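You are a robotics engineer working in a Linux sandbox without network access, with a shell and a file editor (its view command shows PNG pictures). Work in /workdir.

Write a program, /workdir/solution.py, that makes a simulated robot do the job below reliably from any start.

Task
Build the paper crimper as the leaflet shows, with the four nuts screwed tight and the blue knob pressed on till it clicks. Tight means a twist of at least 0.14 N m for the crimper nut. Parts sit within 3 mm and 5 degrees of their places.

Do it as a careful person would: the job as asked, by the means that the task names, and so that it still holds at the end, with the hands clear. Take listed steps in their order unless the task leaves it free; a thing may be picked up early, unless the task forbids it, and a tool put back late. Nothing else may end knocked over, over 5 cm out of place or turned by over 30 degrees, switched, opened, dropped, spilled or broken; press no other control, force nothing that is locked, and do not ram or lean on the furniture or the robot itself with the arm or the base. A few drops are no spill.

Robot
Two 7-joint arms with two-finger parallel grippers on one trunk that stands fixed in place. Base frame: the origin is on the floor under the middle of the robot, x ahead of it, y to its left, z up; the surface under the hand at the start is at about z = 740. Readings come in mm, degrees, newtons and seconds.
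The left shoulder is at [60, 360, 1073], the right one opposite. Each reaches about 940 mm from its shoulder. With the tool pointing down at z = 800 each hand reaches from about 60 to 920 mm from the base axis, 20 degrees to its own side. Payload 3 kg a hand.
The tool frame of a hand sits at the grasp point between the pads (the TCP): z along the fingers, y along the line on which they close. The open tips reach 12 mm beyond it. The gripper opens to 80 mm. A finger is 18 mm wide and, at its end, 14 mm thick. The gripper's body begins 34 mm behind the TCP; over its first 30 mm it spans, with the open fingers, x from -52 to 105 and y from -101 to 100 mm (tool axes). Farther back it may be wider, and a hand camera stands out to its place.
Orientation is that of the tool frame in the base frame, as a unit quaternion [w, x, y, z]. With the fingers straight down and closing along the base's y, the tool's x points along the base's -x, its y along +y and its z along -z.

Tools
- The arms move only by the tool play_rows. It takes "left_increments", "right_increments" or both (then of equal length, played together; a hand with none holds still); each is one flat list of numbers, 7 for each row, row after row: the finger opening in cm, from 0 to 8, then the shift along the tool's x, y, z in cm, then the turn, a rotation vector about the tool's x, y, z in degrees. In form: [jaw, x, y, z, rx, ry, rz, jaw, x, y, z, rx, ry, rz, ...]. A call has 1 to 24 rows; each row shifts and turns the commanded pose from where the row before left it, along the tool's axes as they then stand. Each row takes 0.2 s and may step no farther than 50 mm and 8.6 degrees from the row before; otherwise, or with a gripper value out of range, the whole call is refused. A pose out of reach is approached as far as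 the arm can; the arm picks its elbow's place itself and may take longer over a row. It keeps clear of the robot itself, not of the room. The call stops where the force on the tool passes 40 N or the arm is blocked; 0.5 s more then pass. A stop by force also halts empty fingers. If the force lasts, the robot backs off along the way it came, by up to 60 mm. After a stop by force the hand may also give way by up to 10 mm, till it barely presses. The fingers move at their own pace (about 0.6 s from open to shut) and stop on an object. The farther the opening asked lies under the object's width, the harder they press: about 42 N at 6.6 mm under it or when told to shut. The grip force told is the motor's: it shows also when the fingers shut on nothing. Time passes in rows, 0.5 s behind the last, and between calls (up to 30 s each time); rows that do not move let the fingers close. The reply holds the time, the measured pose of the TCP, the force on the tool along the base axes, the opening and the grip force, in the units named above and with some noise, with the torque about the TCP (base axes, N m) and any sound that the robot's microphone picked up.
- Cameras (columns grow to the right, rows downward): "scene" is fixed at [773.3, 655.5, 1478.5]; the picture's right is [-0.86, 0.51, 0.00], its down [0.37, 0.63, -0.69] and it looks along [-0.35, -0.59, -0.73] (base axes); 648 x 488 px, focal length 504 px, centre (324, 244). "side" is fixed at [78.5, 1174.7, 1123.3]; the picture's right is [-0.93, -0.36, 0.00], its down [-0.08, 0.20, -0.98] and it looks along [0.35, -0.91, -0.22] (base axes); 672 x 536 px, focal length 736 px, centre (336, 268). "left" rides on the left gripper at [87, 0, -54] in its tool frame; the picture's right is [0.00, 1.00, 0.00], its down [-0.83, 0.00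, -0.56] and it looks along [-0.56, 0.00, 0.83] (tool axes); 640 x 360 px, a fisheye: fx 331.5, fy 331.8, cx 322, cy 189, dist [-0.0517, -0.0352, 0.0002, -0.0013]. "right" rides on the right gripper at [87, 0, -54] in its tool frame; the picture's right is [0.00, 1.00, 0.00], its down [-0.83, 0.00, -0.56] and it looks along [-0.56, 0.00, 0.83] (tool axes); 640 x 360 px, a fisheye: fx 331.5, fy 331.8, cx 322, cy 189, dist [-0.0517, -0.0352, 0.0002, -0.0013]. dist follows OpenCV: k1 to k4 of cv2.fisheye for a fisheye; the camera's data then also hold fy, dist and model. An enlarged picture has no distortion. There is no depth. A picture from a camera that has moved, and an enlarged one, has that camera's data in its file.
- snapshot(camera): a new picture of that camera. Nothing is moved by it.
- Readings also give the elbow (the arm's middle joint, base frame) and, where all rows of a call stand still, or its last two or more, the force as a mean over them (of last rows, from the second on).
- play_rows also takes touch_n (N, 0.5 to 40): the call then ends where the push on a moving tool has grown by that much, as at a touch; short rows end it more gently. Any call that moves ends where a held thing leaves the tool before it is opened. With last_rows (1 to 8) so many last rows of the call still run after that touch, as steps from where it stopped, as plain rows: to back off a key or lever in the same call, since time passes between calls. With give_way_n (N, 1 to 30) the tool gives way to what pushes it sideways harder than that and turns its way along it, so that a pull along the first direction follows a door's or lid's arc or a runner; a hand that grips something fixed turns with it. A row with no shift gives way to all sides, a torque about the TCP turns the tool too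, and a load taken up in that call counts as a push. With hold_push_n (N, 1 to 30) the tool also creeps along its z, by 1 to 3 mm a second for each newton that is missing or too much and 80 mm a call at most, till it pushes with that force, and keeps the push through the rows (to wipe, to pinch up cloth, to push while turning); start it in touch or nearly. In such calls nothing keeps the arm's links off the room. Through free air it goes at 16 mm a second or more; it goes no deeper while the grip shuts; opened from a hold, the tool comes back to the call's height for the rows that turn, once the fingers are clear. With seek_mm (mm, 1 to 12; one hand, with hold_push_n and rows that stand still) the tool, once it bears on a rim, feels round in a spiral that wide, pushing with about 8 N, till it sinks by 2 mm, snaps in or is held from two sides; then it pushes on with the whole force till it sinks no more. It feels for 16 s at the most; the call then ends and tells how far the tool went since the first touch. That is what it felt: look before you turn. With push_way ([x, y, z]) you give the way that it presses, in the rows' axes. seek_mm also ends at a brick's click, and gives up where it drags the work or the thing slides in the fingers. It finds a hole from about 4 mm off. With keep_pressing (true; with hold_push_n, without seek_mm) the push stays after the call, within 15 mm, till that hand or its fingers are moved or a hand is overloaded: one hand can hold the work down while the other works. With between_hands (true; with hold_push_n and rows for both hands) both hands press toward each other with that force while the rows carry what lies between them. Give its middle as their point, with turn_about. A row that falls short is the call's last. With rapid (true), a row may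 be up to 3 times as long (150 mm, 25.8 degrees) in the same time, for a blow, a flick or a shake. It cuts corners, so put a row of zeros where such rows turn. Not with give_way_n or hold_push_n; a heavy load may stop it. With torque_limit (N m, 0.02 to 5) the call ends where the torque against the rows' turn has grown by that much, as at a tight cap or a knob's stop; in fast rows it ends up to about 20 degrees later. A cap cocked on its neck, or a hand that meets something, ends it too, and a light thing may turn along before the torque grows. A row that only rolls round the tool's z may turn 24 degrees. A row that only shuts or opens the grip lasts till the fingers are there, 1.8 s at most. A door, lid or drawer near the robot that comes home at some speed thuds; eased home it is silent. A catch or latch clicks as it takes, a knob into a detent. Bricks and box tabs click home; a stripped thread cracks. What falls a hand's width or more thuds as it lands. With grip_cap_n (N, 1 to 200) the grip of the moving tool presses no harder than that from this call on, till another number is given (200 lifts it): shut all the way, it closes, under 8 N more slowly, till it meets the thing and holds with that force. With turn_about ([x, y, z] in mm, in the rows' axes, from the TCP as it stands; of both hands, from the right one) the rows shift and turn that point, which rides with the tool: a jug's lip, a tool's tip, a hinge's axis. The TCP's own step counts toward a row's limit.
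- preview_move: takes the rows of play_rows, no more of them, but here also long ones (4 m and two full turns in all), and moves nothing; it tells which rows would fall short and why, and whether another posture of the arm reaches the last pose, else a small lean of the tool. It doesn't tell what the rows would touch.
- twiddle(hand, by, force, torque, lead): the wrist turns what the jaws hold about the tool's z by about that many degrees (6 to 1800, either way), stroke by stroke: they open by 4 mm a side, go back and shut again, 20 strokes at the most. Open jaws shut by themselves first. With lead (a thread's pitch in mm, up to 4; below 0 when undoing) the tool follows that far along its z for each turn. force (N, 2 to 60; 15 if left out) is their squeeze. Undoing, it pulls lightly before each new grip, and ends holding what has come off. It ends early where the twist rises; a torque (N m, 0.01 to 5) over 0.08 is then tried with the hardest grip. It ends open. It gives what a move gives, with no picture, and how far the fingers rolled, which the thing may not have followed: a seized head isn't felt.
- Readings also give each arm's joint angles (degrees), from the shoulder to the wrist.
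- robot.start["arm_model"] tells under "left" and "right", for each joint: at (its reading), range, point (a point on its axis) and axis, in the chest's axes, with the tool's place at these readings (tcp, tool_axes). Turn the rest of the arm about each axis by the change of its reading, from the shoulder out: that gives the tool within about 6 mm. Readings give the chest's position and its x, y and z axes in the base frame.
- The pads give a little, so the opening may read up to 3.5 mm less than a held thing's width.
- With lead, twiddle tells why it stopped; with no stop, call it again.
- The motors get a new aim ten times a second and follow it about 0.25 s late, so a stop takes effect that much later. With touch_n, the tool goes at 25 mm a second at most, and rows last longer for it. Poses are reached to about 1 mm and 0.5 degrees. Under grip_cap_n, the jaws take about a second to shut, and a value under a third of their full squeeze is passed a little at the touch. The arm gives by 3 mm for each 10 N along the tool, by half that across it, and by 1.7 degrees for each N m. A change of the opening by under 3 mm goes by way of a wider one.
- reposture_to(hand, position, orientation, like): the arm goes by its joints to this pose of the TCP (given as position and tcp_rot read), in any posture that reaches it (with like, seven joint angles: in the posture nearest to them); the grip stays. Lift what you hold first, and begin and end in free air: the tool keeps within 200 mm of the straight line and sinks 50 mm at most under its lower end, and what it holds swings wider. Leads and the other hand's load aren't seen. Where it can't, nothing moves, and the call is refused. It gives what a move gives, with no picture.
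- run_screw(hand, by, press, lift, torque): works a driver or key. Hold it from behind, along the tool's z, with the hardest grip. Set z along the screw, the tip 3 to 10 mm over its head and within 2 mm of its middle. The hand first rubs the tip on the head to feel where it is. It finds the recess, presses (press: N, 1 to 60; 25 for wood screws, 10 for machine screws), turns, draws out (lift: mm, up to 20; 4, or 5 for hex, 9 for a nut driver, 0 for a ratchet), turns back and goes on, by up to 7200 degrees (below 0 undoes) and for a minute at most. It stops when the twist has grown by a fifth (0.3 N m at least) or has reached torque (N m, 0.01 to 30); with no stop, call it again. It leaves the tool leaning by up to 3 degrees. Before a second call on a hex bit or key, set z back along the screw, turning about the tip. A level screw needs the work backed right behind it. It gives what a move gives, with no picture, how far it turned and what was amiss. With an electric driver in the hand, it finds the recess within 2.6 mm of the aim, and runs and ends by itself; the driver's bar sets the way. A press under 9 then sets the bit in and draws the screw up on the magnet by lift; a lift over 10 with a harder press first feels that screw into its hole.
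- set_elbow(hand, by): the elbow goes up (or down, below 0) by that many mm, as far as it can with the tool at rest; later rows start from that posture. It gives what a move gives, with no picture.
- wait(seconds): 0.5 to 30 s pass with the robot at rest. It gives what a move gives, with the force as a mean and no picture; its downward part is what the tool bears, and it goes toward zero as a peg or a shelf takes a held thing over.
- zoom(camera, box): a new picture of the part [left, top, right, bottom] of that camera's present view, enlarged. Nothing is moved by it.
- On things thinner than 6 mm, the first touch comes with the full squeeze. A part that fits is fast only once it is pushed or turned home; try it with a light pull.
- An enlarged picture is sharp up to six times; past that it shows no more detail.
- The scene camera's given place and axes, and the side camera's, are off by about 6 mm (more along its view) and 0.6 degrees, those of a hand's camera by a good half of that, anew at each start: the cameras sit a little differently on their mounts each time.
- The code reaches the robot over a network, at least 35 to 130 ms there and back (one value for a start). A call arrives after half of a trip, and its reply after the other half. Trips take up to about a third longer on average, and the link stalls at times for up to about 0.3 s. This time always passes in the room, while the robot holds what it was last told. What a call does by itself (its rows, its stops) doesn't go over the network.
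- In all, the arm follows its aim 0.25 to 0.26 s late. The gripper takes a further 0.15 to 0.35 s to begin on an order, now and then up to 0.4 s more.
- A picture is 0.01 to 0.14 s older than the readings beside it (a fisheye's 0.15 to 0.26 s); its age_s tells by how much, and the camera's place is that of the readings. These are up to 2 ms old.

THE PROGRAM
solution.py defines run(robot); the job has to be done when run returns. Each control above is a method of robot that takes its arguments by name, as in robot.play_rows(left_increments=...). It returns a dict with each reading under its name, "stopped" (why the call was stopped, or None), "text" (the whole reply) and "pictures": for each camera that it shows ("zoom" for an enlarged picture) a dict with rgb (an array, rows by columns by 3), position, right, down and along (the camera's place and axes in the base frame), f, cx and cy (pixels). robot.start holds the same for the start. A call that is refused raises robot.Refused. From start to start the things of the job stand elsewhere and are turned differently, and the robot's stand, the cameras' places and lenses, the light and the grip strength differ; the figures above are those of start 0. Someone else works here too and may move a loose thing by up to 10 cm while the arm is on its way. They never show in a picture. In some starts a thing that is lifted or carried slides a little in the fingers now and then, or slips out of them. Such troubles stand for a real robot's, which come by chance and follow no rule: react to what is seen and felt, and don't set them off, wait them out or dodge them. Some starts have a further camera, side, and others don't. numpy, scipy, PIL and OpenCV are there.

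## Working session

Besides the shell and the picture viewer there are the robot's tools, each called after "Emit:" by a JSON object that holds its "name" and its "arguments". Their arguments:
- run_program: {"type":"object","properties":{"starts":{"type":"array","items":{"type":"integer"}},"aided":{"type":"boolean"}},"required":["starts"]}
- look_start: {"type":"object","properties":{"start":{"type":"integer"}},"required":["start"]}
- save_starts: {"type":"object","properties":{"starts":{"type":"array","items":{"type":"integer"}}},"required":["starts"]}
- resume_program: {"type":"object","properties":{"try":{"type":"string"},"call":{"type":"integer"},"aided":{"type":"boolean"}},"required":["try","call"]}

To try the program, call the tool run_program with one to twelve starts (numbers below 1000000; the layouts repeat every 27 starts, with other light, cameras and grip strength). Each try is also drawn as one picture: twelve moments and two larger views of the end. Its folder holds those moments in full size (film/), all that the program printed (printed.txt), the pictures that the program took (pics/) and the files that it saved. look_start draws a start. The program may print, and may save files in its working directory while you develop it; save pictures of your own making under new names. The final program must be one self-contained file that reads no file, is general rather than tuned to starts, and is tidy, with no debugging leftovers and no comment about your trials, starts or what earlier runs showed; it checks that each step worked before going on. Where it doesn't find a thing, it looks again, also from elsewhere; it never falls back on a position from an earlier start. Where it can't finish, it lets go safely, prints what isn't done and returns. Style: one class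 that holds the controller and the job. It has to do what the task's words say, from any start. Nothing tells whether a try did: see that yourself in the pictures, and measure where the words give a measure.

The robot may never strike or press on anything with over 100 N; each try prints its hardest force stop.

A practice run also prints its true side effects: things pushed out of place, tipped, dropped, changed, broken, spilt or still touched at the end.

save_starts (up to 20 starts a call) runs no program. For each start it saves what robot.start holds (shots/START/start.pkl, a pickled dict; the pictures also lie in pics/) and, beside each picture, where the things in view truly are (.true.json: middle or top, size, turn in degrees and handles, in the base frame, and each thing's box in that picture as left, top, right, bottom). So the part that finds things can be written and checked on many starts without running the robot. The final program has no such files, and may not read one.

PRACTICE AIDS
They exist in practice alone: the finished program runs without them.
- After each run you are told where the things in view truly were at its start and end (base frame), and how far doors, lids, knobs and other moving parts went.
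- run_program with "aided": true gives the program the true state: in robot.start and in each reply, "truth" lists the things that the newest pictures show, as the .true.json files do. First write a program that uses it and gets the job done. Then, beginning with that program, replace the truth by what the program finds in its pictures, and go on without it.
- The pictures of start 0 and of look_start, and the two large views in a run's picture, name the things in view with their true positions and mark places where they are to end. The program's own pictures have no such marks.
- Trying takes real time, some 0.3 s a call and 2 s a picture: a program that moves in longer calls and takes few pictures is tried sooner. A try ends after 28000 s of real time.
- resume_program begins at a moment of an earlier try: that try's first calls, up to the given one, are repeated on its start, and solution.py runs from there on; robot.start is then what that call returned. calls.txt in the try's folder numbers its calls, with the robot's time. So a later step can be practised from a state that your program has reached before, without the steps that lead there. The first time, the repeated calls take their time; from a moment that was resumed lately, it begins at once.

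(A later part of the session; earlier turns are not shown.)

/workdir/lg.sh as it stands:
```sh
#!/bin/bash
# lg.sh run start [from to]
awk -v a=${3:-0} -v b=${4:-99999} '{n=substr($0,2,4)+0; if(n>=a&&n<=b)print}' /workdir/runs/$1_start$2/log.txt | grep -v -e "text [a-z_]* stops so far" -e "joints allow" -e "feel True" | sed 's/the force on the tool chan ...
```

```bash
cd /workdir; cat src/80_job.py; cat src/45_grasp.py
```

```text
    # ------------------------------------------------------------ the job

    def get_ready(self):
        self.survey()
        for hand in HANDS:
            self.calibrate(hand)

    def add_part(self, seats):
        """Fetches a part and sets it into one of these seats, which is returned."""
        kind = seats[0].kind
        for _ in range(4):
            frame = self.find(kind)
            holds, neighbours = self.holds(kind, frame), self.loose_things(but=moved(frame, part_boxes(kind)))
            goals = [SimpleNamespace(frame=self.base @ seat.frame, seat=seat, cost=0, neighbours=neighbours)
                     for seat in seats if not seat.filled]
            plan = (self.choose(self.options(holds, goals)) or self.choose_spot(holds, neighbours, goals)
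                    or self.choose_spot(self.holds(kind, frame, rough=True), neighbours))
            if plan is None:
                self.snags = []
                if not self.drag(kind, frame):
                    self.dead_ends.append((kind, frame))
                continue
            hold, goal, frame = plan
            self.tries.append(hold)
            self.pick(hold)
            if goal.seat:
                self.insert(goal.seat, inv(self.base) @ frame)
                return goal.seat
            self.put_down(frame)
        raise RuntimeError(f"no {kind} can be taken up")

    def fill(self, seats):
        """Gets one more part of a step into its seat and checks it there."""
        seat = next((one for one in seats if one.filled and not one.done), None) or self.add_part(seats)
        if seat.kind == NUT:
            self.tighten(seat)
        else:
            self.settle(seat)
        seat.done, self.tries = True, []

    def free_hands(self):
        """Puts down whatever is still held after a setback: on a free spot, or else where it lay."""
        held = self.held
        if held is None:
            return
        self.set_fingers(held.hand, 0)
        if self.gap(held.hand) > 3:
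            held.reached = True
            plan = self.choose_spot([held], self.loose_things())
            self.put_down(plan[2] if plan else held.origin)
        elif held.seat:
            # The part slipped out above its seat and may have dropped into it; a look will tell.
            held.seat.filled = True
        self.held = None

    def persist(self, step, *arguments):
        """Does a step, and after a setback does it again with free hands."""
        for attempts_left in range(6, -1, -1):
            try:
                self.free_hands()
                if self.survey_due or attempts_left in (3, 1):
                    self.survey()
                return step(*arguments)
            except (RuntimeError, ValueError, self.robot.Refused) as setback:
                if not attempts_left:
                    raise RuntimeError(setback) from setback

    def withdraw(self):
        for hand in HANDS:
            self.park(hand)

    def build(self):
        try:
            self.persist(self.get_ready)
            for seats in self.steps:
                for _ in seats:
                    self.persist(self.fill, seats)
            print("The paper crimper is built.")
        except RuntimeError as setback:
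            print(f"Stopped: {setback}. Not done:", ", ".join(seat.kind for seat in self.seats if not seat.done))
        try:
            self.persist(self.withdraw)
        except RuntimeError as setback:
            print(f"The hands are not clear: {setback}.")


def run(robot):
    CrimperBuilder(robot).build()


# ---------------------------------------------------------------- grasps and seats

def grasps(kind):
    """The tool poses that hold a part, in its frame; each with the width between the pads and a cost."""
    half, found = np.array(HALF[kind]), []
    if kind in BEARINGS:
        closings = [(turn(), 0.0), (turn(z=90), 0.4), (turn(x=90), 0.4)]
    else:
        closings = [(turn(z=angle), 0.0) for angle in range(15, 195, 30 if kind == KNOB else 15)]
        closings += [(turn(x=90), 0.6)] * (kind not in ROLLERS)
    for (closing, cost), angle, flip in product(closings, range(0, 360, 5 if kind == KNOB else 15), (0, 180)):
        tool = closing @ turn(y=angle) @ DOWN @ turn(z=flip)
        if kind in BEARINGS:
            height, back = 0, 1 + np.min(half / (abs(tool[:3, 2]) + 1e-9))
            width = 2 * abs(tool[:3, 1]) @ half
        else:
            height, back, width = ROUND_GRIP[kind] if abs(tool[2, 1]) < 0.5 else (0, 3, 2 * half[2])
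        found += [(shift(z=height + aside) @ tool @ shift(z=-back), width, cost + abs(aside) / 20)
                  for aside in ((0, 35, -35) if kind in ROLLERS else (0,))]
    return found


def rough_grasps(kind, frame):
    """Grasps with level pads from any side, in which a part that lies in this pose shifts as the fingers shut."""
    found = []
    for twist, lean in product(range(0, 360, 15), range(-45, 46, 15)):
        grasp = inv(frame) @ shift(*frame[:3, 3]) @ turn(z=twist) @ turn(y=lean) @ DOWN
        width = -2 * min(lowest_point(kind, turn(x=side) @ inv(grasp)) for side in (90, -90))
        found += [(grasp, width, width / 40)] * int(width + FINGER_ROOM <= 80)
    return found


def likenesses(kind):
    """The turns after which a part looks the same."""
    if kind not in BEARINGS:
        return [turn(z=angle) for angle in range(0, 360, 30)]
    return [turn(), turn(z=180)] + [turn(x=180), turn(y=180)] * (kind == MIDDLE)


def make_seats():
    """The places of the parts in the crimper's frame, step by step as on the leaflet.

    Each has the way in, how far the part is engaged along that way, and how far it may slide by itself.
    A part is set down at the entry; a nut's frame sinks from there as it is screwed on.
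    """
    def seat(kind, frame, way=-Z):
        engaged = 15 if kind == KNOB else POST_TOP - lowest_point(kind, frame)
        return SimpleNamespace(kind=kind, frame=frame, entry=frame, way=way, engaged=engaged,
                               slide=engaged / 2 * (kind in BEARINGS), filled=False, done=False)

    def pair(kind, height):
        return [seat(kind, shift(0, y, height)) for y in (POST_Y, -POST_Y)]

    return [pair(LOWER, 26), [seat(DRIVE, shift(z=38) @ turn(x=-90))],
            pair(MIDDLE, 51.5), [seat(TOP, shift(z=65) @ turn(x=-90))],
            pair(CAP, 73), [seat(NUT, shift(x, y, 95)) for x, y in POSTS],
            [seat(KNOB, shift(0, -100.5, 38) @ turn(x=90) @ turn(z=15), Y)]]
```

```bash
cd /workdir; cat src/10_head.py; cat src/60_looking.py
```

```text
"""Builds the paper crimper shown on the leaflet.

The hand cameras are calibrated on the four posts. Every part is then found by its colour, measured
by fitting its edges, picked with a grasp that clears everything known, measured again in the
fingers and set in its place under a force guard. A part that lies wrongly or out of reach is first
stood upright on a free spot. Lengths are in mm and angles in degrees; a pose is a 4 x 4 matrix.
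"""
from contextlib import suppress
from itertools import islice, product
from types import SimpleNamespace

import cv2
import numpy as np
from numpy.linalg import inv, norm
from scipy.optimize import least_squares
from scipy.spatial.transform import Rotation

HANDS = ("left", "right")
OTHER = {"left": "right", "right": "left"}
SIDE = {"left": 1, "right": -1}

TABLE_Z = 740.0
BOARD_THICKNESS = 9.0
FINGER_ROOM = 9.0
TOUCH = 4.0
# How far a part that cannot be gripped is pulled, and after how many tries at it that is given up.
DRAG, MOST_TRIES = 40.0, 10
# Twists on a nut in N m: where it counts as run down, the least that is accepted, and the aim.
SNUG_TWIST, LEAST_TWIST, FULL_TWIST = 0.12, 0.17, 0.24
TWIST_NOISE = 0.033

# The crimper's frame lies on the board under the middle of the base: x away from its front, y to the left.
PLATE_TOP = 14.0
POST_TOP = 98.0
TIGHT_NUT_Z = 88.5
POST_X, POST_Y = 25.0, 62.0
POSTS = [(x, y) for y in (POST_Y, -POST_Y) for x in (POST_X, -POST_X)]
# The board bears forks and pegs (x, y, half length, half width, height), and a wall stands to its right.
FIXTURES = ([(x, y, 14.5, 6.5, 19) for x in (-40, -110) for y in (-174, -297)]
            + [(75, y, 2.5, 2.5, 10) for y in (164, 216, 268, 320)] + [(55, -200, 4.5, 4.5, 11)])
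WALL_Y = -610.0
LEAFLET_DOUBT = 10.0

# A bearing's frame has x along its length and z up; round parts have z along their axis.
LOWER, MIDDLE, CAP = "lower bearing", "middle bearing", "bearing cap"
DRIVE, TOP, NUT, KNOB = "drive roller", "top roller", "nut", "knob"
BASE, BOARD, LEAFLET = "base", "board", "leaflet"
BEARINGS, ROLLERS = (LOWER, MIDDLE, CAP), (DRIVE, TOP)
HALF = {LOWER: (35, 8, 12), MIDDLE: (35, 8, 13.5), CAP: (35, 8, 8), NUT: (11, 11, 7.5),
        KNOB: (20.5, 20.5, 15.5), DRIVE: (13, 13, 52), TOP: (13, 13, 52)}
BEVEL = 0.15
NOTCHED_FACES = {LOWER: (1,), MIDDLE: (1, -1), CAP: (-1,)}
ROUND_OUTLINE = {NUT: [(7, -7.5), (10.5, -2.5), (10.5, 7.5)], KNOB: [(10, -15.5), (20, -0.5), (20, 15.5)],
                 DRIVE: [(13, -52), (13, 52)], TOP: [(13, -52), (13, 52)]}
FOOTPRINT = {LOWER: (35, 9), MIDDLE: (35, 9), CAP: (35, 9), NUT: (10, 10), KNOB: (19, 19),
             DRIVE: (48, 12), TOP: (48, 12)}
# Where round parts are held: the height on the axis, how far the TCP stays behind that, and the width.
ROUND_GRIP = {NUT: (2.5, 5, 21.5), KNOB: (8, 4, 40), DRIVE: (0, 2, 26), TOP: (0, 2, 26)}
SHAFT_ENDS = {DRIVE: (-100.3, 74.3), TOP: (-74.3, 74.3)}

# Log red, green and blue are mixed into brightness, redness and yellowness.
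FEATURE_MIX = np.float32([[1 / 3, 1, 0.5], [1 / 3, -1, 0.5], [1 / 3, 0, -1]])
FAINT_EDGE = 0.02
# How much brightness counts beside colour for the edges of a thing.
SHADING = {LOWER: 1.0, MIDDLE: 0.3, CAP: 0.3, NUT: 0.1, KNOB: 0.3, DRIVE: 0.3, TOP: 0.3, BASE: 1.0}
# The least score at which a part counts as seen in its seat.
SEEN = {LOWER: 0.48, MIDDLE: 0.48, CAP: 0.48, NUT: 0.38, KNOB: 0.4, DRIVE: 0.33, TOP: 0.33}
SEARCH_STAGES = ((1, 5), (0.6, 5), (0.4, 5), (0.25, 2), (0.15, 2))

# The heights at which a hand may cross the table, each with a bow toward the robot.
CROSSINGS = ((0, 0), (840, 0), (870, 0), (900, 0), (940, 0), (900, 10), (940, 20), (1000, 10), (1050, 0))
AWKWARD = 1.3

SURVEY_STOPS = (("right", 680, -280), ("right", 360, -280), ("left", 680, 380), ("left", 360, 380),
                ("left", 360, 60), ("left", 680, 60))
SURVEY_SHIFTS = ((0, 0), (-50, 90), (40, -90))
# How far ahead of the tool's axis a part is looked at, and how far the wrist is swung out for that.
VIEW_ANGLES = ((26, 0), (38, 0), (38, 20), (38, 36), (38, 50))
# Distance, twist, swing and sideways shift of the poses from which a camera is calibrated.
CALIBRATION_STOPS = ((240, 0, (0, 0, 0), 80), (240, 0, (0, 0, 0), -80), (190, 70, (0, 0, 0), 0),
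                     (190, 0, (25, 0, 0), 0), (190, 0, (-25, 0, 0), 0), (190, -70, (0, 0, 0), 0),
                     (170, 0, (0, -12, 0), 0))



    # ------------------------------------------------------------ looking

    def picture(self, hand, points=None):
        """A picture from a hand's camera, enlarged to the region that holds these points."""
        if points is not None:
            lens = self.robot.start["pictures"][hand]
            pixels = to_pixels(lens, apply(inv(self.tool(hand) @ self.mount[hand]), points))
            size, side = np.array(lens["rgb"].shape[1::-1]), max(np.ptp(pixels, axis=0).max(), 60)
            if side <= size.min():
                corner = np.clip((pixels.min(0) + pixels.max(0) - side) / 2, 0, size - side)
                return self.robot.zoom(camera=hand, box=[int(v) for v in (*corner, *corner + side)])["pictures"]["zoom"]
        return self.robot.snapshot(camera=hand)["pictures"][hand]

    def view_of(self, hand, picture, grain=1.0, shading=1.0):
        tool = pose((camera_of(picture) @ inv(MOUNT))[:3, :3], self.tool(hand)[:3, 3])
        view = make_view(picture, tool, self.mount[hand], grain, shading)
        view.hand = hand
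        return without(view, moved(tool, finger_boxes(self.gap(hand))))

    def close_views(self, hand, kind, points):
        """A coarse and a fine view of a thing that lies among these points."""
        picture = self.picture(hand, points)
        detail = picture["f"] / norm(np.mean(points, 0) - picture["position"])
        return [self.view_of(hand, picture, max(1, detail / wanted), SHADING[kind])
                for wanted in (2.3 if kind == NUT else 1.5, 4)]

    def measure(self, hand, kind, guess, spread, axes=np.eye(4), hidden=()):
        """Fits a thing near a guess from where the hand stands, first coarsely and then finely."""
        margin = (2 * max(spread[:3]) + 3) * np.r_[np.eye(3), -np.eye(3)]
        points = (apply(guess, MODELS[kind].edges[0])[:, None] + margin).reshape(-1, 3)
        coarse, fine = (without(view, hidden) for view in self.close_views(hand, kind, points))
        found = fit(kind, [coarse], guess, spread, axes)
        found.frame, found.view = fit(kind, [fine], found.frame, spread, axes, search=False).frame, fine
        return found

    def look_at(self, hand, point, twist):
        """Takes a hand to where it looks down on a point of the crimper."""
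        point = apply(self.base, point)
        self.travel(hand, facing(point, 200, azimuth(hand, point) + twist))

    def sees_base(self, hand):
        """Tells whether the base shows well from where a hand stands, and if so notes its pose."""
        guess, fits = level_pose(self.base, self.level[hand]), []
        for spread in (2, 7):
            fits.append(self.measure(hand, BASE, guess, (spread, spread, 0.2, 0.05, 0.05, spread / 2),
                                     hidden=moved(self.tool(hand), self.load(hand))))
            if fits[-1].score > 0.42:
                break
        found = max(fits, key=lambda option: option.score)
        seen = found.score > 0.31 and found.met > 25
        if seen:
            self.base = level_pose(found.frame, self.level[hand])
        return seen

    def measure_base(self, hand):
        """Measures where the base stands now, for it slides easily. If need be the hand goes to look and comes back."""
        if self.sees_base(hand):
            return
        start = self.tool(hand)
        for twist in (0, 50):
            self.look_at(hand, (0, 0, POST_TOP), twist)
            if self.sees_base(hand):
                self.travel(hand, start)
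                return
        self.survey_due = True
        raise RuntimeError("the base is not where it was")

    def measure_held(self):
        """Measures how the part sits in the fingers, where it may have slid down."""
        held, tool = self.held, self.tool(self.held.hand)
        self.check_grip()
        found = self.measure(held.hand, held.kind, tool @ held.part, (2, 0.3, 1, 0.4, 2.5, 0.4), tool)
        if found.score < 0.65:
            slid = max((self.measure(held.hand, held.kind, shift(*-drop * upward(tool)) @ tool @ held.part,
                                     (4, 0.3, 1.5, 0.4, 6, 0.4), tool) for drop in (0, 3.5, 7)),
                       key=lambda option: option.score)
            found = slid if slid.score > found.score + 0.06 else found
        if found.score < 0.3:
            raise RuntimeError(f"the {held.kind} has turned in the fingers")
        held.part = inv(found.view.tool) @ found.frame

    def height_in(self, hand, seat):
        """How far a part is seen short of its seat. If no look shows it, the seat counts as empty again."""
        spread = (*0.7 + 3 * abs(seat.way), 1, 10 if seat.kind == KNOB else 1, 1)
        for twist in (None, 0, 50, -50):
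            if twist is not None:
                self.look_at(hand, seat.frame[:3, 3], twist)
            self.measure_base(hand)
            for height in np.arange(2, min(seat.engaged, 30) + 8, 8):
                guess = self.base @ shift(*-height * seat.way) @ seat.frame
                found = self.measure(hand, seat.kind, guess, spread, self.base)
                miss = (seat.frame - inv(self.base) @ found.frame)[:3, 3]
                if found.score > SEEN[seat.kind] and miss @ seat.way > -4 and norm(np.cross(miss, seat.way)) < 4:
                    return miss @ seat.way
        seat.filled, seat.frame = False, seat.entry
        raise RuntimeError(f"the {seat.kind} is not seen in its place")

    def calibrate(self, hand):
        """Finds out how a camera sits on its hand by looking at the base from all round."""
        middle, fits = apply(self.base, (0, 0, POST_TOP)), []
        ahead = azimuth(hand, middle)
        for distance, twist, swing, aside in CALIBRATION_STOPS:
            stop = facing(middle, distance, ahead + twist, apply(turn(z=ahead), swing), 27) @ shift(y=aside)
            if self.reaches(hand, stop):
                self.travel(hand, stop)
                fits.append(self.measure(hand, BASE, self.base, (6, 6, 5, 0.5, 0.5, 2)))
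        fits = [found for found in fits if found.score > 0.5]
        if len(fits) < 4:
            raise RuntimeError(f"the {hand} camera has too few good views of the base")
        self.mount[hand], base = calibrated(fits, self.base)
        correction = shift(*(base - self.base)[:3, 3])
        self.base, self.board, self.leaflet = base, correction @ self.board, correction @ self.leaflet
        self.level[hand] = base[2, 3]

    # ------------------------------------------------------------ finding

    def survey(self):
        """Looks over the whole table, each time from other places, and notes where everything is."""
        dx, dy = SURVEY_SHIFTS[self.surveys % len(SURVEY_SHIFTS)]
        self.surveys, views = self.surveys + 1, []
        for hand, x, y in SURVEY_STOPS:
            self.opening[hand] = 80
            distance, swing = (440, 0) if x > 500 else (400, 25)
            self.travel(hand, facing((x + dx, y + dy, TABLE_Z + 10), distance, swing=(0, swing, 0)))
            views.append(self.view_of(hand, self.picture(hand)))
        level = np.mean(list(self.level.values()) or TABLE_Z + BOARD_THICKNESS)
        self.base = base_in(views, level, self.base if any(seat.filled for seat in self.seats) else None)
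        self.board = fit(BOARD, views, self.base, (12, 12, 0.1, 0.01, 0.01, 2)).frame
        behind = self.board @ shift(165, 0, -BOARD_THICKNESS)
        self.leaflet = fit(LEAFLET, views, behind, (1, 40, 0.1, 0.01, 0.3, 1.5)).frame
        self.sightings, self.survey_due = [], False
        for view in views:
            self.note(view)

    def note(self, view):
        """Spots parts in a view. They replace earlier sightings where it sees well, and are returned."""
        features, steepness = from_above(without(view, self.crimper() + list(moved(self.leaflet, LEAFLET_FACE))))
        wood = (self.off_board(MAP) < -10) & (abs(apply(inv(self.board), MAP)[..., 1]) > 125) & (steepness > 0.5)
        if wood.sum() > 300:
            self.board_colour[view.hand] = np.median(features[wood], 0)
        if view.hand not in self.board_colour:
            return []
        masks = colour_masks(features, self.board_colour[view.hand])
        fresh = [sighting for kind in self.missing_kinds() for sighting in spot(kind, masks[kind] * (steepness > 0.6))]
        well_seen = cv2.erode(np.float32(steepness), np.ones((35, 35))) > 0.8
        self.sightings = fresh + [old for old in self.sightings if not well_seen[map_cell(old.frame)]]
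        return fresh

    def expect(self, kind, frame):
        """Notes where a part has just been left, so that it is looked for there first."""
        self.sightings.append(SimpleNamespace(kind=kind, frame=shift(*frame[:2, 3], MAP[0, 0, 2]), score=1.1))

    def misses_at(self, sighting):
        """How often a close look near a sighting has led to nothing."""
        return sum(kind == sighting.kind and apart(frame, sighting.frame) < 25 for kind, frame in self.dead_ends)

    def promise(self, sighting):
        """How likely a sighting is to be a part: less so far off the board, or where it may be print on the leaflet."""
        far_off = max(0, self.off_board(sighting.frame[:3, 3]) - 40)
        toward_robot = sighting.frame[0, 3] < self.board[0, 3] - 200
        behind, aside = (inv(self.leaflet) @ sighting.frame)[:2, 3]
        doubt = far_off / (50 if toward_robot else 250) + np.clip((behind + 10) / 100, 0, 0.5) * (abs(aside) < 230)
        return sighting.score - doubt - 0.3 * self.misses_at(sighting)

    def viewpoints(self, point, span, skip):
        """A hand and two poses side by side from which it sees a place; the best ones may be skipped."""
        options, things, crimper = [], self.fixed_things(), self.crimper()
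        for hand, twist, (ahead, swing) in product(HANDS, (0, 45, -45, 90, -90), VIEW_ANGLES):
            tool = facing(point, 205 + span / 2, twist, turn(z=twist)[:3, 1] * swing, ahead)
            pair = sorted((tool @ shift(y=aside) for aside in (45, -45)), key=lambda stop: apart(stop, self.tool(hand)))
            sight = [box(shift(*place), (-12, -12, -6), (12, 12, 6))
                     for stop in pair for place in np.linspace(point, (stop @ MOUNT)[:3, 3], 12)[1:]]
            cost = (strain(hand, np.array(pair)).max() + abs(point[1] - SHOULDER[1] * SIDE[hand]) / 500
                    + abs(twist) / 200 + (ahead + swing) / 100 + (clearance(sight, crimper) < 0))
            options.append((cost, hand, pair))
        for _, hand, pair in sorted(options, key=lambda option: option[0])[2 * skip:]:
            if all(clearance(moved(stop, HAND_BODY), things) > 20 for stop in pair) and self.reaches(hand, *pair):
                return hand, pair
        return None, []

    def inspect(self, sighting):
        """The pose of the part at a sighting, from two close looks, or None if there is none."""
        kind, patch, eye, views = sighting.kind, sighting.frame, None, []
        span = max(HALF[kind]) + 18 + 20 * (kind in ROLLERS)
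        hand, stops = self.viewpoints(patch[:3, 3], span, self.misses_at(sighting))
        for stop in stops:
            self.opening[hand] = 80
            self.travel(hand, stop)
            near = [fresh for fresh in self.note(self.view_of(hand, self.picture(hand)))
                    if fresh.kind == kind and apart(fresh.frame, sighting.frame) < 30]
            if near:
                patch, eye = max(near, key=lambda fresh: fresh.score).frame, apply(self.tool(hand), MOUNT[:3, 3])
            views.append(self.close_views(hand, kind, apply(patch, span * np.r_[np.eye(3), -np.eye(3)]))[0])
        if eye is None:
            return None
        sunk = np.clip(self.off_board(patch[:3, 3]) / 30 + 0.5, 0, 1)
        on_plate = all(abs((inv(self.base) @ patch)[:2, 3]) < (48, 82))
        ground = self.board[2, 3] - sunk * BOARD_THICKNESS + on_plate * PLATE_TOP
        return lying_pose(kind, views, patch, unit(patch[:3, 3] - eye), ground)

    def look_round_crimper(self):
        """Spots parts close to the crimper, which hides them from a survey."""
        for x, y in ((50, 30), (50, -30), (-50, 0)):
            hand, stops = self.viewpoints(apply(self.base, (x, y, PLATE_TOP)), 120, self.surveys % 3)
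            for stop in stops:
                self.opening[hand] = 80
                self.travel(hand, stop)
                self.note(self.view_of(hand, self.picture(hand)))

    def find(self, kind):
        """The pose of a loose part of this kind."""
        for least, search in ((0.55, self.survey), (0.5, self.look_round_crimper), (0.4, self.survey),
                              (0.35, self.look_round_crimper), (0.25, self.survey)):
            for _ in range(5):
                best = max((one for one in self.sightings if one.kind == kind), key=self.promise, default=None)
                if best is None or self.promise(best) < least:
                    break
                frame = self.inspect(best)
                if frame is not None:
                    return frame
                self.dead_ends.append((kind, best.frame))
            search()
        self.dead_ends = []
        raise RuntimeError(f"no {kind} was found")
```

```bash
cd /workdir; bash lg.sh 027 0 | tail -n 120
```

```text
[ 814 885.9] measure right knob sc 0.45 d [ 0.1 -0.3 5.5] r [ 1.2 -0. 0. ] -> [ 550.9 -193.1 877. ] head -0.3 lean 91.1 | err [-0.1 -1.1 -2. ] tyaw -180.0 ttilt 90
[ 819 896.4] stopped: stopped in row 14 (left hand): the force on the tool changed by as muc at [549.6 19.7 793.8] F [-0.5 0.6 0.8]
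[ 826 910.0] stopped: stopped in row 7 (right hand): the force on the tool passed its limit at [ 551.3 -159.9 792.3] F [ 0.5 -2. -0.9]
[ 826 910.0] pressed False [ 0.9 -95.2 43.3] gap 39.6 left [-0.9 85.3 45.1]
[ 826 910.0] let_go gap 39.6 part [ 551.4 -148.7 789.6] head -0.1 lean 89.5 | err [ 0.4 -0.7 -0.4] tyaw 180.0 ttilt 90
[ 832 916.2] measure right base sc 0.81 d [-0.2 0.9 0.1] r [-0. 0. 0.1] -> [550.3 -63.8 749.1] head 0.2 lean 0.0 | err [0.3 0.2 0.1] tyaw -90.0 ttilt 0
[ 833 916.2] measure right knob sc 0.14 d [ 0.2 14.8 -0.1] r [-0.1 1.8 0.2] -> [ 550.8 -151.5 786.9] head 0.4 lean 89.9 | err [-4.2 38.5 22.9] tyaw -167.0 ttilt 180
[ 834 916.2] measure right knob sc 0.15 d [ 0.9 -0.9 0. ] r [-0.1 4.7 -0.6] -> [ 551.5 -175.2 787. ] head -0.4 lean 89.9 | err [-3.5 14.8 23. ] tyaw -167.0 ttilt 180
[ 835 916.2] measure right knob sc 0.14 d [ 0.6 0.2 -0.1] r [ 0.2 -2.1 0.1] -> [ 551.2 -182.2 786.9] head 0.2 lean 90.2 | err [-3.8 7.8 22.9] tyaw -167.0 ttilt 180
[ 842 927.6] measure right base sc 0.59 d [ 0.3 0.2 -0.1] r [ 0. -0. -0.2] -> [550.6 -63.6 748.9] head -0.0 lean 0.0 | err [ 0.6 0.4 -0.1] tyaw -90.0 ttilt 0
[ 843 927.6] measure right knob sc 0.16 d [-0.1 5.6 -0. ] r [ 0.4 -4.4 0.5] -> [ 550.4 -160.5 787. ] head 0.4 lean 90.4 | err [-4.6 29.5 23. ] tyaw -167.0 ttilt 180
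[ 844 927.6] measure right knob sc 0.11 d [ 0.4 -11. 0.1] r [ 0. -0.3 0.4] -> [ 550.9 -185.1 787.1] head 0.4 lean 90.0 | err [-4.1 4.9 23.1] tyaw -167.0 ttilt 180
[ 845 927.6] measure right knob sc 0.10 d [ 0.2 -5.3 0. ] r [ 0.3 -6.1 0.1] -> [ 550.7 -187.4 787. ] head -0.0 lean 90.3 | err [-4.3 2.6 23. ] tyaw -167.0 ttilt 180
[ 849 931.7] measure right base sc 0.61 d [-0.6 -0.1 0. ] r [-0. 0. 0.1] -> [550. -63.8 749. ] head 0.1 lean 0.0 | err [0. 0.3 0. ] tyaw -90.0 ttilt 0
[ 850 931.7] measure right knob sc 0.16 d [0.1 0.5 0. ] r [-0.4 0.4 0.1] -> [ 550.3 -165.7 787. ] head 0.3 lean 89.6 | err [-4.7 24.3 23. ] tyaw -167.0 ttilt 180
[ 851 931.7] measure right knob sc 0.19 d [0. 0.2 0.1] r [ 0.2 0.2 -0.1] -> [ 550.2 -174.1 787.1] head -0.1 lean 90.2 | err [-4.8 15.9 23.1] tyaw -167.0 ttilt 180
[ 852 931.7] measure right knob sc 0.22 d [-0.1 0.5 0. ] r [-0.5 -1.3 -0.1] -> [ 550.2 -181.7 787. ] head 0.1 lean 89.5 | err [-4.8 8.3 23. ] tyaw -167.0 ttilt 180
[ 856 937.1] measure right base sc 0.56 d [0.4 0.2 0. ] r [ 0. -0. 0.] -> [550.5 -63.6 749.1] head 0.2 lean 0.0 | err [0.5 0.4 0.1] tyaw -90.0 ttilt 0
[ 857 937.1] measure right knob sc 0.08 d [0.3 0. 0.2] r [0.2 0.9 0.4] -> [ 551. -166.1 787.2] head 0.5 lean 90.2 | err [-4. 23.9 23.2] tyaw -167.0 ttilt 180
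[ 858 937.1] measure right knob sc 0.11 d [-1.6 -3.2 -0.8] r [ 0.2 -10.1 0.1] -> [ 549.1 -177.3 786.2] head 0.2 lean 90.1 | err [-5.9 12.7 22.2] tyaw -167.0 ttilt 180
[ 859 937.1] measure right knob sc 0.15 d [-0.9 -8.7 -0.5] r [-0. -4.5 0.8] -> [ 549.8 -190.8 786.6] head 1.0 lean 89.9 | err [-5.2 -0.8 22.6] tyaw -167.0 ttilt 180
[ 859 937.1] SETBACK the knob is not seen in its place 
[ 859 937.1] STEP fill knob cpu 50 wall 1713
[ 859 937.1] survey
[ 883 962.8] surveyed base [550.6 -63.8 749.1] head -0.0 lean 0.0 | err [0.6 0.2 0.1] tyaw -90.0 ttilt 0 board [550.2 -68.9 749. ] leaflet [715.3 -68.5 740. ]
[ 883 962.8] sightings knob 555,-187 0.97; 555,-187 0.90
[ 897 979.6] lying score 0.66 off 1.2
[ 897 979.6] inspect knob [ 555. -187.] sc 0.97 -> [ 554.5 -189.6 765.2] head -17.3 lean 179.7 | err [-0.5 0.4 1.2] tyaw -167.0 ttilt 180
[ 897 979.6] choose none 0.0s
[ 897 979.6] choose none 0.1s
[ 899 979.6] choose right w 40 cost 0.96 pick [ 554.4 -191.6 765.7 87.7 29.8 -1.5 0. ] place [434.8 90.6 774.4 140.1 -15.6 -43.6 0. ] SPOT 0.4s
[ 906 991.3] measure right knob sc 0.68 d [ 0.2 -0.7 -0.2] r [0.7 0.2 0.1] -> [ 554.7 -190.3 765. ] head -17.2 lean 179.5 | err [-0.3 -0.3 1. ] tyaw -167.0 ttilt 180
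[ 912 1000.0] picked gap 39.4
[ 918 1010.1] stopped: stopped in row 13 (right hand): the force on the tool changed by as mu at [435.7 91.7 775.1] F [-0.3 0.1 -0.3]
[ 918 1010.1] feel False off [0.8 1.1 9. ] rot [-0.2 -0. 0.4] F [-0.3 0.1 -0.3]
[ 918 1010.1] let_go gap 39.4 part [435.9 92.1 773.4] head 52.0 lean 104.9 | err [-0.1 0.1 0.4] tyaw -120.0 ttilt 105
[ 936 1029.6] lying score 0.76 off 4.8
[ 936 1029.6] inspect knob [435. 91.] sc 1.10 -> [420.1 104. 766.1] head 77.0 lean 54.9 | err [ 0.1 -0. 0.1] tyaw -120.0 ttilt 55
[ 941 1036.9] choose right w 40 cost 0.42 pick [425.7 101.3 774.7 -22. 0.5 -5.7 0. ] place [ 550.6 -174.3 790.5 -90. 30. -0. 0. ] seat 0.0s
[ 947 1045.0] measure right knob sc 0.73 d [ 0.2 0.3 -0.1] r [ 0.1 0.2 -0. ] -> [420.3 104.2 766. ] head 76.9 lean 55.1 | err [0.3 0.2 0. ] tyaw -120.0 ttilt 55
[ 953 1052.9] picked gap 39.5
[ 959 1059.1] measure right base sc 0.83 d [-0.3 0.2 -0. ] r [-0. -0. 0.1] -> [550.3 -63.6 749. ] head 0.1 lean 0.0 | err [0.3 0.4 0. ] tyaw -90.0 ttilt 0
[ 960 1059.1] measure right knob sc 0.57 d [ 0.1 -0.2 -0.5] r [0.2 0. 0. ] -> [ 551. -191.1 878.5] head 0.1 lean 89.9 | err [-0. -0.1 -0.5] tyaw -180.0 ttilt 90
[ 961 1059.1] measure right knob sc 0.58 d [ 0.1 -0.2 -0.6] r [0.2 0. 0. ] -> [ 551. -191.1 878.4] head 0.1 lean 89.9 | err [ 0. -0.1 -0.6] tyaw -180.0 ttilt 90
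[ 962 1059.1] measure right knob sc 0.58 d [ 0. -0.4 2.4] r [ 1.1 0. -0. ] -> [ 551. -191.4 877.9] head -0.2 lean 90.8 | err [-0. -0.4 -1.1] tyaw -180.0 ttilt 90
[ 963 1059.1] measure right knob sc 0.46 d [ 0.1 -1.2 2.7] r [-0. -0. -0.] -> [ 551. -192.1 874.7] head 0.0 lean 89.7 | err [ 0. -1.1 -4.3] tyaw -180.0 ttilt 90
[ 967 1068.3] stopped: stopped in row 14 (left hand): the force on the tool changed by as muc at [550.6 20.2 794. ] F [-0.5 1.5 0.5]
[ 974 1082.7] pressed False [ 0.6 -87.3 43.7] gap 39.5 left [ 1.1 90. 44.6]
[ 974 1082.7] let_go gap 39.5 part [ 551. -142.3 789.2] head -0.2 lean 89.5 | err [ 0. -0.3 -0.8] tyaw 180.0 ttilt 90
[ 980 1088.9] measure right base sc 0.79 d [0.5 5.5 0.1] r [-0. 0. -0.] -> [550.8 -58.1 749.1] head 0.1 lean 0.0 | err [-0.2 -0.1 0.1] tyaw -90.0 ttilt 0
[ 981 1088.9] measure right knob sc 0.18 d [ -0.1 -10.5 -0. ] r [-0.3 -1.5 -0. ] -> [ 550.8 -171.1 787. ] head 0.1 lean 89.7 | err [-2.2 9.9 23. ] tyaw -166.0 ttilt 180
[ 982 1088.9] measure right knob sc 0.16 d [-0.4 0.1 0.1] r [-0.2 -2.8 0.5] -> [ 550.5 -168.5 787.1] head 0.6 lean 89.7 | err [-2.5 12.5 23.1] tyaw -166.0 ttilt 180
[ 983 1088.9] measure right knob sc 0.16 d [ 0.1 4.8 -0.1] r [0.3 0.5 0.1] -> [ 551. -171.9 786.9] head 0.1 lean 90.3 | err [-2. 9.1 22.9] tyaw -166.0 ttilt 180
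[ 989 1099.1] measure right base sc 0.58 d [ 0.4 0.7 -0. ] r [ 0. -0. -0.2] -> [551.2 -57.5 749. ] head -0.1 lean 0.0 | err [ 0.2 0.5 -0. ] tyaw -90.0 ttilt 0
[ 990 1099.1] measure right knob sc 0.12 d [-0.1 1.4 0. ] r [-0.1 0.1 -0.2] -> [ 551. -158.5 787. ] head -0.3 lean 89.9 | err [-2. 22.5 23. ] tyaw -166.0 ttilt 180
[ 991 1099.1] measure right knob sc 0.18 d [-0.1 -7. -0.1] r [ 0. -0.2 0.8] -> [ 550.9 -175. 787. ] head 0.7 lean 90.0 | err [-2.1 6. 23. ] tyaw -166.0 ttilt 180
[ 992 1099.1] measure right knob sc 0.18 d [-0.2 -0.1 -0.1] r [-0. 2.9 0.2] -> [ 550.8 -176. 786.9] head 0.1 lean 90.0 | err [-2.2 5. 22.9] tyaw -166.0 ttilt 180
[ 995 1102.5] measure right base sc 0.62 d [-0.5 -0.5 0. ] r [-0. 0. 0.1] -> [550.8 -58. 749. ] head -0.0 lean 0.0 | err [-0.2 0. 0. ] tyaw -90.0 ttilt 0
[ 996 1102.5] measure right knob sc 0.20 d [ 0.4 -8.7 -0.1] r [-0.2 -6.8 0.2] -> [ 551.2 -169.2 786.9] head 0.2 lean 89.8 | err [-1.8 11.8 22.9] tyaw -166.0 ttilt 180
[ 997 1102.5] measure right knob sc 0.24 d [ 0.3 -0.3 0.2] r [ 0.1 -3.3 0.1] -> [ 551. -168.8 787.2] head 0.1 lean 90.1 | err [-2. 12.2 23.2] tyaw -166.0 ttilt 180
[ 998 1102.5] measure right knob sc 0.20 d [ 0.5 -0.4 0.1] r [-0.5 1. 0.2] -> [ 551.2 -176.9 787.1] head 0.3 lean 89.5 | err [-1.8 4.1 23.1] tyaw -166.0 ttilt 180
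[1002 1108.0] measure right base sc 0.58 d [0.1 0.2 0. ] r [ 0. -0. 0.] -> [550.9 -57.8 749. ] head 0.0 lean 0.0 | err [-0.1 0.2 0. ] tyaw -90.0 ttilt 0
[1003 1108.0] measure right knob sc 0.10 d [-0.2 -0.3 -0.2] r [-0.3 -2.6 0.2] -> [ 550.7 -160.6 786.8] head 0.3 lean 89.7 | err [-2.3 20.4 22.8] tyaw -166.0 ttilt 180
[1004 1108.0] measure right knob sc 0.13 d [-0.5 -2. -0.2] r [-0.2 -2.6 -0.3] -> [ 550.4 -170.2 786.8] head -0.2 lean 89.8 | err [-2.6 10.8 22.8] tyaw -166.0 ttilt 180
[1005 1108.0] measure right knob sc 0.09 d [-0.2 1.2 -0.1] r [-0.2 2.8 0. ] -> [ 550.7 -175. 786.9] head 0.1 lean 89.8 | err [-2.3 6. 22.9] tyaw -166.0 ttilt 180
[1005 1108.0] SETBACK the knob is not seen in its place 
[1005 1108.0] survey
[1031 1132.7] surveyed base [550.9 -57.7 749.1] head -0.1 lean 0.0 | err [-0.1 0.3 0.1] tyaw -90.0 ttilt 0 board [550.7 -65.3 749.1] leaflet [715.9 -67.9 740.1]
[1031 1132.7] sightings knob 555,-179 0.89; 547,-179 0.67
[1031 1132.7] STEP fill knob cpu 64 wall 1959
[1044 1146.3] lying score 0.65 off 1.5
[1044 1146.3] inspect knob [ 555. -179.] sc 0.89 -> [ 553.1 -180.6 765.5] head -16.6 lean 179.6 | err [0.1 0.4 1.5] tyaw -166.0 ttilt 180
[1044 1146.3] choose none 0.0s
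[1044 1146.3] choose none 0.1s
[1046 1146.3] choose right w 40 cost 1.02 pick [ 554.1 -182.4 766. 118.5 26.5 13.9 -0. ] place [435.4 94.1 774.4 140.1 -15.6 -43.6 0. ] SPOT 0.4s
[1052 1158.3] measure right knob sc 0.17 d [ 1.6 -0. -0.3] r [ 0.1 -0.1 -0. ] -> [ 554.6 -180.6 765.3] head -16.6 lean 179.5 | err [54.6 -4.6 1.3] tyaw -167.0 ttilt 180
[1053 1158.3] SETBACK the knob is no longer where it was 
[1053 1158.3] STEP fill knob cpu 68 wall 1990
[1064 1167.8] inspect knob [ 555. -179.] sc 0.92 -> None
[1073 1172.3] lying score 0.69 off 2.2
[1073 1172.3] inspect knob [ 499. -175.] sc 0.98 -> [ 500. -175.7 765.1] head -17.2 lean 179.9 | err [-0. 0.3 1.1] tyaw -167.0 ttilt 180
[1073 1172.3] choose none 0.0s
[1073 1172.3] choose none 0.1s
[1077 1179.3] choose left w 40 cost 1.77 pick [ 497.7 -176.9 768.2 -152.2 18.7 -35.5 0. ] place [436.3 96.9 775.6 -81.5 -35.6 10.2 0. ] SPOT 0.4s
[1085 1189.9] measure left knob sc 0.71 d [ 0.6 -0.2 0.3] r [-0.3 0. 0.2] -> [ 500.6 -175.9 765.4] head -17.1 lean 179.7 | err [0.6 0.1 1.4] tyaw -167.0 ttilt 180
[1091 1198.8] picked gap 39.6
[1097 1209.6] stopped: stopped in row 13 (left hand): the force on the tool changed by as muc at [435.4 95.5 775.4] F [0.6 0.9 0.8]
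[1097 1209.6] feel False off [-0.7 -1.4 8.5] rot [-0.2 0.2 -0.1] F [0.6 0.9 0.8]
[1097 1209.6] let_go gap 39.6 part [434.9 93.1 772.9] head 23.9 lean 104.8 | err [-0.1 1.1 -0.1] tyaw -88.0 ttilt 105
[1110 1219.9] lying score 0.65 off 4.9
[1110 1219.9] inspect knob [435.6 94.6] sc 1.10 -> [433.2 111.1 766.7] head -4.7 lean 55.2 | err [-0.8 0.1 0.7] tyaw 98.0 ttilt 55
[1115 1227.4] choose right w 40 cost 1.19 pick [ 432.4 105.6 775.1 -102.9 -13.7 6.4 0. ] place [ 550.6 -167.6 790.8 -90.1 20. -0.1 0. ] seat 0.0s
[1123 1239.5] measure right knob sc 0.62 d [ 0.8 0.2 -0.7] r [ 0. -0.1 -0.4] -> [434. 111.3 766. ] head -5.1 lean 55.3 | err [-0. 0.3 -0. ] tyaw 98.0 ttilt 55
[1129 1247.6] picked gap 39.9
[1138 1262.8] measure right base sc 0.71 d [ 0.1 -0.2 -0. ] r [ 0. -0. 0.1] -> [551. -57.9 749. ] head -0.1 lean 0.0 | err [-0. 0.1 0. ] tyaw -90.0 ttilt 0
[1139 1262.8] measure right knob sc 0.60 d [ 0.1 -0.8 -0.3] r [ 0.7 -0.1 -0.1] -> [ 551.3 -185.5 877.4] head -0.9 lean 90.6 | err [ 0.3 -0.5 -0.6] tyaw 180.0 ttilt 90
[1140 1262.8] measure right knob sc 0.61 d [ 0.1 -0.8 -0.3] r [ 0.6 -0. -0.1] -> [ 551.3 -185.5 877.4] head -0.9 lean 90.6 | err [ 0.3 -0.5 -0.6] tyaw 180.0 ttilt 90
[1141 1262.8] measure right knob sc 0.56 d [ 0.2 -0.9 3. ] r [ 1.1 -0. -0.1] -> [ 551.4 -185.7 877.2] head -1.0 lean 91.0 | err [ 0.4 -0.7 -0.8] tyaw 180.0 ttilt 90
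[1142 1262.8] measure right knob sc 0.41 d [ 0.2 -3. 1.5] r [ 0.1 -0. -0.1] -> [ 551.4 -187.7 872.2] head -0.8 lean 90.1 | err [ 0.4 -2.7 -5.8] tyaw 180.0 ttilt 90
[1147 1273.6] stopped: stopped in row 15 (left hand): the force on the tool changed by as muc at [551.5 26.4 794.8] F [-0.1 0.8 0. ]
[1154 1287.9] pressed False [ 1.9 -88.6 41.3] gap 39.8 left [ 1.2 89.7 45.8]
[1154 1287.9] let_go gap 39.8 part [ 553.1 -137.1 786.3] head -0.3 lean 89.8 | err [ 0.1 -0.1 0.3] tyaw 177.0 ttilt 89
[1160 1294.1] measure right base sc 0.75 d [0.5 5.5 0.1] r [-0. 0. -0.] -> [551.5 -52.4 749.1] head -0.1 lean 0.0 | err [ 0.5 -0.4 0.1] tyaw -90.0 ttilt 0
[1161 1294.1] measure right knob sc 0.18 d [ -0. -10.9 0.1] r [-0.2 -2.4 0.2] -> [ 551.4 -165.8 787.1] head 0.2 lean 89.8 | err [ 4.4 15.2 23.1] tyaw -121.0 ttilt 180
[1162 1294.1] measure right knob sc 0.19 d [ 0. -3.2 0.1] r [-0.1 0.5 -0.2] -> [ 551.4 -166.1 787.1] head -0.3 lean 89.9 | err [ 4.4 14.9 23.1] tyaw -121.0 ttilt 180
[1163 1294.1] measure right knob sc 0.15 d [-0.3 -0.1 -0.1] r [-1. 1.4 0.1] -> [ 551.1 -171. 786.9] head 0.3 lean 89.0 | err [ 4.1 10. 22.9] tyaw -121.0 ttilt 180
[1170 1305.6] measure right base sc 0.61 d [ 0.2 0.3 -0.1] r [ 0. -0. -0.1] -> [551.7 -52.1 748.9] head -0.2 lean 0.0 | err [ 0.7 -0.1 -0.1] tyaw -90.0 ttilt 0
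[1171 1305.6] measure right knob sc 0.13 d [-0.1 -0.6 -0.1] r [ 0.7 -5.1 0. ] -> [ 551.4 -155.1 786.9] head -0.4 lean 90.8 | err [ 4.4 25.9 22.9] tyaw -121.0 ttilt 180
[1172 1305.6] measure right knob sc 0.20 d [ 0.2 -13. 0.3] r [ 0.4 -1.1 0.1] -> [ 551.6 -175.5 787.3] head -0.2 lean 90.4 | err [ 4.6 5.5 23.3] tyaw -121.0 ttilt 180
[1173 1305.6] measure right knob sc 0.16 d [ 0.3 -1. 0.2] r [ 0.1 -2.7 -0.1] -> [ 551.6 -171.6 787.2] head -0.3 lean 90.1 | err [ 4.6 9.4 23.2] tyaw -121.0 ttilt 180
[1176 1309.1] measure right base sc 0.63 d [-0.5 -0.3 0. ] r [-0. 0. 0.1] -> [551.2 -52.3 749. ] head -0.1 lean 0.0 | err [ 0.3 -0.3 0. ] tyaw -90.0 ttilt 0
[1177 1309.1] measure right knob sc 0.20 d [ -0.5 -14.1 -0.4] r [0.3 7.7 0.1] -> [ 550.6 -169. 786.7] head -0.0 lean 90.3 | err [ 3.6 12. 22.7] tyaw -121.0 ttilt 180
[1178 1309.1] measure right knob sc 0.22 d [-0.6 -6.5 -0.3] r [-0.2 -2.6 0. ] -> [ 550.4 -169.4 786.7] head -0.0 lean 89.8 | err [ 3.4 11.6 22.7] tyaw -121.0 ttilt 180
[1179 1309.1] measure right knob sc 0.21 d [-0.5 1.3 -0.2] r [-0.3 -2.3 -0. ] -> [ 550.5 -169.6 786.8] head -0.1 lean 89.7 | err [ 3.5 11.4 22.8] tyaw -121.0 ttilt 180
[1183 1314.5] measure right base sc 0.59 d [ 0.5 -0.2 0. ] r [ 0. -0. 0.1] -> [551.7 -52.5 749. ] head -0.0 lean 0.0 | err [ 0.7 -0.5 0. ] tyaw -90.0 ttilt 0
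[1184 1314.5] measure right knob sc 0.13 d [-0.6 -6.2 -0.2] r [ 0.4 -0.4 0. ] -> [ 551.1 -161.2 786.8] head -0.1 lean 90.4 | err [ 4.1 19.8 22.8] tyaw -121.0 ttilt 180
[1185 1314.5] measure right knob sc 0.13 d [-0.7 1.7 -0.4] r [ 0.3 0.6 -0. ] -> [ 551. -161.3 786.6] head -0.1 lean 90.3 | err [ 4. 19.7 22.6] tyaw -121.0 ttilt 180
[1186 1314.5] measure right knob sc 0.09 d [0.1 0.4 0.1] r [-0.1 -4.3 -0. ] -> [ 551.8 -170.6 787.1] head -0.0 lean 90.0 | err [ 4.8 10.4 23.1] tyaw -121.0 ttilt 180
[1186 1314.5] SETBACK the knob is not seen in its place 
[1186 1314.5] STEP withdraw cpu 78 wall 2254
```

```bash
cd /workdir; cat stress3.py; diff <(cat src_026/[1-8]*.py) <(cat src/[1-8]*.py)
```

```text
PLANS = {0: {KNOB: ["drop3", "part6.5"]}, 1: {KNOB: ["drop4", "offz5"]}, 2: {KNOB: ["offz3", "offz8"]}, 3: {KNOB: ["offx4", "offx-7", "part4.5"]},
         6: {KNOB: ["deaf"], TOP: ["drop3"]}, 8: {KNOB: ["slip9"], MIDDLE: ["drop3"]}, 9: {KNOB: ["slip11"], CAP: ["drop4"]},
         17: {NUT: ["aside"], KNOB: ["offz5"]}, 19: {KNOB: ["force5", "force8"]}, 22: {KNOB: ["shut"], LOWER: ["drop4"]},
         23: {NUT: ["aside"], KNOB: ["force4"]}, 11: {KNOB: ["force7", "slip7"], DRIVE: ["drop4"]}}
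class Stress(Dev):
    fault, count, deaf, fake_lost = "", 0, False, False
    def measure_held(s):
        super().measure_held()
        q = s.plan.get(s.held.kind, []); s.fault, s.count, s.fake_lost = (q.pop(0) if q else ""), 0, False
        f, T = s.fault, s.tool(s.held.hand)
        if f: s.log("FAULT", s.held.kind, f)
        d = (0, 0, float(f[4:])) if f.startswith("offz") else (float(f[4:]), 0, 0) if f.startswith("offx") else (0, 0, float(f[5:])) if f.startswith("force") else None
        if d: s.held.part = inv(T) @ shift(*d) @ T @ s.held.part
    def grips_well(s): return super().grips_well() and not s.fake_lost
    def let_go(s): super().let_go(); s.fake_lost, s.fault = False, ""
    def play(s, *a, **k):
        r = super().play(*a, **k)
        if s.deaf and s.clicked: s.clicked, s.deaf = False, False; s.log("DEAF")
        return r
    def press_till_click(s):
        super().press_till_click(); s.log("  pressed", s.clicked, s.tool("right")[:3, 3] - s.base[:3, 3], "gap", s.gap("right"), "left", s.tool("left")[:3, 3] - s.base[:3, 3])
    def feel(s, hand, goal, force=TOUCH):
        if s.held is None or not s.held.seat or not s.fault: return super().feel(hand, goal, force)
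        s.count += 1; f = s.fault
        if s.count == 5 and f[:4] in ("part", "slip"):
            goal = shift(0, -float(f[4:]) - 1.5, 0) @ goal; r = super().feel(hand, goal, force); s.fake_lost = True; return r
        if s.count == 5 and f == "deaf": s.deaf = True
        r = super().feel(hand, goal, force)
        if f in (f"drop{s.count}", "shut" * (s.count == 4), "aside" * (s.count == 2)):
            T = s.tool(hand)
            if f == "aside": s.move(hand, shift(np.sign(T[0, 3] - s.base[0, 3]) * 45, 0, 0) @ T); s.move(hand, s.shifted(hand, -50 * Z))
            s.set_fingers(hand, s.held.width + 9)
            if f == "aside": s.move(hand, s.shifted(hand, 50 * Z)); s.move(hand, T)
            s.set_fingers(hand, 0); s.log("  DROPPED gap", s.gap(hand))
            if f == "shut":
                super().feel(hand, s.shifted(hand, 18 * Y)); s.press_till_click()
        if f.startswith("force") and s.count == 5:
            super().feel(hand, s.shifted(hand, 12 * Y), 8); s.press_till_click()
        return r
    def build(s):
        s.plan = PLANS[LAYOUT(s.robot.start)]; s.log("PLAN", s.plan)
        s.steps[5][:] = s.steps[5][:1 if NUT in s.plan else 0]; s.seats = [x for st in s.steps for x in st]
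        super().build()

def LAYOUT(start):
    nuts = np.array([t["centre"][:2] for t in start["truth"] if t["name"] in ("winding knob", "bearing cap")])
    return min(KEYS, key=lambda n: sum(norm(nuts - p, axis=1).min() for p in KEYS[n]))

def run(robot):
    d = Stress(_Proxy(robot))
    try: d.build()
    except KeyboardInterrupt: print("dev stop")
    except Exception:
        d.log(_tb.format_exc()); print(_tb.format_exc()[-600:])
    print("setbacks", getattr(d, "setbacks", 0), "left over", d.plan)
741a742
>     A part is set down at the entry; a nut's frame sinks from there as it is screwed on.
745c746
<         return SimpleNamespace(kind=kind, frame=frame, way=way, engaged=engaged,
---
>         return SimpleNamespace(kind=kind, frame=frame, entry=frame, way=way, engaged=engaged,
1036c1037
<         seat.filled = False
---
>         seat.filled, seat.frame = False, seat.entry
1295a1297,1299
>     def grips_well(self):
>         return -4.5 < self.gap(self.held.hand) - self.held.width < 2.5
> 
1297c1301
<         if not -4.5 < self.gap(self.held.hand) - self.held.width < 2.5:
---
>         if not self.grips_well():
1371,1372c1375,1376
<         def lookout():
<             return raised(aim(seat.engaged + 12), self.base[2, 3] + POST_TOP + 35)
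---
>         def advance(goal, force=TOUCH):
>             return self.grips_well() and self.feel(hand, goal, force)
1374c1378
<         self.travel(hand, lookout())
---
>         self.travel(hand, self.lookout(aim(seat.engaged + 12)))
1385,1386c1389,1390
<             if all(self.feel(hand, aim(seat.engaged + gap)) for gap in (12, 8, 5, 2)):
<                 self.feel(hand, aim(depth))
---
>             if all(advance(aim(seat.engaged + gap)) for gap in (12, 8, 5, 2)):
>                 advance(aim(depth))
1388,1389c1392,1393
<                 self.feel(hand, self.shifted(hand, way * (height_now() - depth)), 2 * TOUCH)
<             if attempt and height_now() > seat.engaged - 3:
---
>                 advance(self.shifted(hand, way * (height_now() - depth)), 2 * TOUCH)
>             if attempt and height_now() > seat.engaged - 3 and self.grips_well():
1391,1393c1395,1399
<             if seat.kind == KNOB and height_now() < seat.engaged - 3:
<                 self.press_till_click(hand, way)
<             seat.filled = self.clicked if seat.kind == KNOB else height_now() < max(release + 4, seat.slide)
---
>             seat.filled = height_now() < (seat.engaged / 2 if seat.kind == KNOB else max(release + 4, seat.slide))
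>             if seat.filled and seat.kind == KNOB and self.grips_well():
>                 self.press_till_click()
>             # Fingers that have lost their part may have shut on the crimper. A look will tell where the part went.
>             seat.filled |= not self.grips_well()
1396c1402
<             self.move(hand, self.shifted(hand, -way * (seat.engaged + 12 - height_now())), step=15)
---
>             self.move(hand, self.shifted(hand, -way * max(0, seat.engaged + 12 - height_now())), step=15)
1399c1405
<             self.move(hand, lookout())
---
>             self.move(hand, self.lookout(aim(seat.engaged + 12)))
1404a1411,1414
>     def lookout(self, tool):
>         """A tool pose raised well above the posts, from where the camera sees the base."""
>         return raised(tool, self.base[2, 3] + POST_TOP + 35)
> 
1414c1424,1426
<     def press_till_click(self, hand, way):
---
>     def press_till_click(self):
>         """Presses the knob on with the right hand, and then harder, unless the fingers have slipped."""
>         gap = self.gap("right")
1416,1417c1428,1444
<             if not self.clicked:
<                 self.move(hand, self.shifted(hand, 15 * way), step=1.5, touch_n=force)
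---
>             if not self.clicked and abs(self.gap("right") - gap) < 3:
>                 self.move("right", self.shifted("right", 15 * self.base[:3, 1]), step=1.5, touch_n=force)
> 
>     def push_knob_home(self, seat, height):
>         """Presses a knob that sits this far short of its seat on with the shut fingertips."""
>         def behind(distance):
>             face = seat.frame[:3, 3] - (HALF[KNOB][2] + height) * Y
>             return self.base @ tool_pose(face - distance * Y, -90, (45, 0, 0))
> 
>         self.set_fingers("right", 0)
>         self.travel("right", behind(30))
>         self.back_up()
>         self.feel("right", behind(10))
>         self.press_till_click()
>         self.move("right", behind(30), step=15)
>         self.move("left", self.shifted("left", 30 * self.base[:3, 1]))
>         self.move("right", self.lookout(behind(30)))
1432c1459
<         if height < 3:
---
>         if height < 3 and (self.clicked or seat.kind != KNOB):
1434c1461,1463
<         if seat.kind != KNOB:
---
>         if seat.kind == KNOB:
>             self.push_knob_home(seat, height)
>         else:
1456c1485
<         seat.frame[2, 3], snug = TIGHT_NUT_Z, False
---
>         seat.frame, snug = shift(*seat.entry[:2, 3], TIGHT_NUT_Z), False
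```

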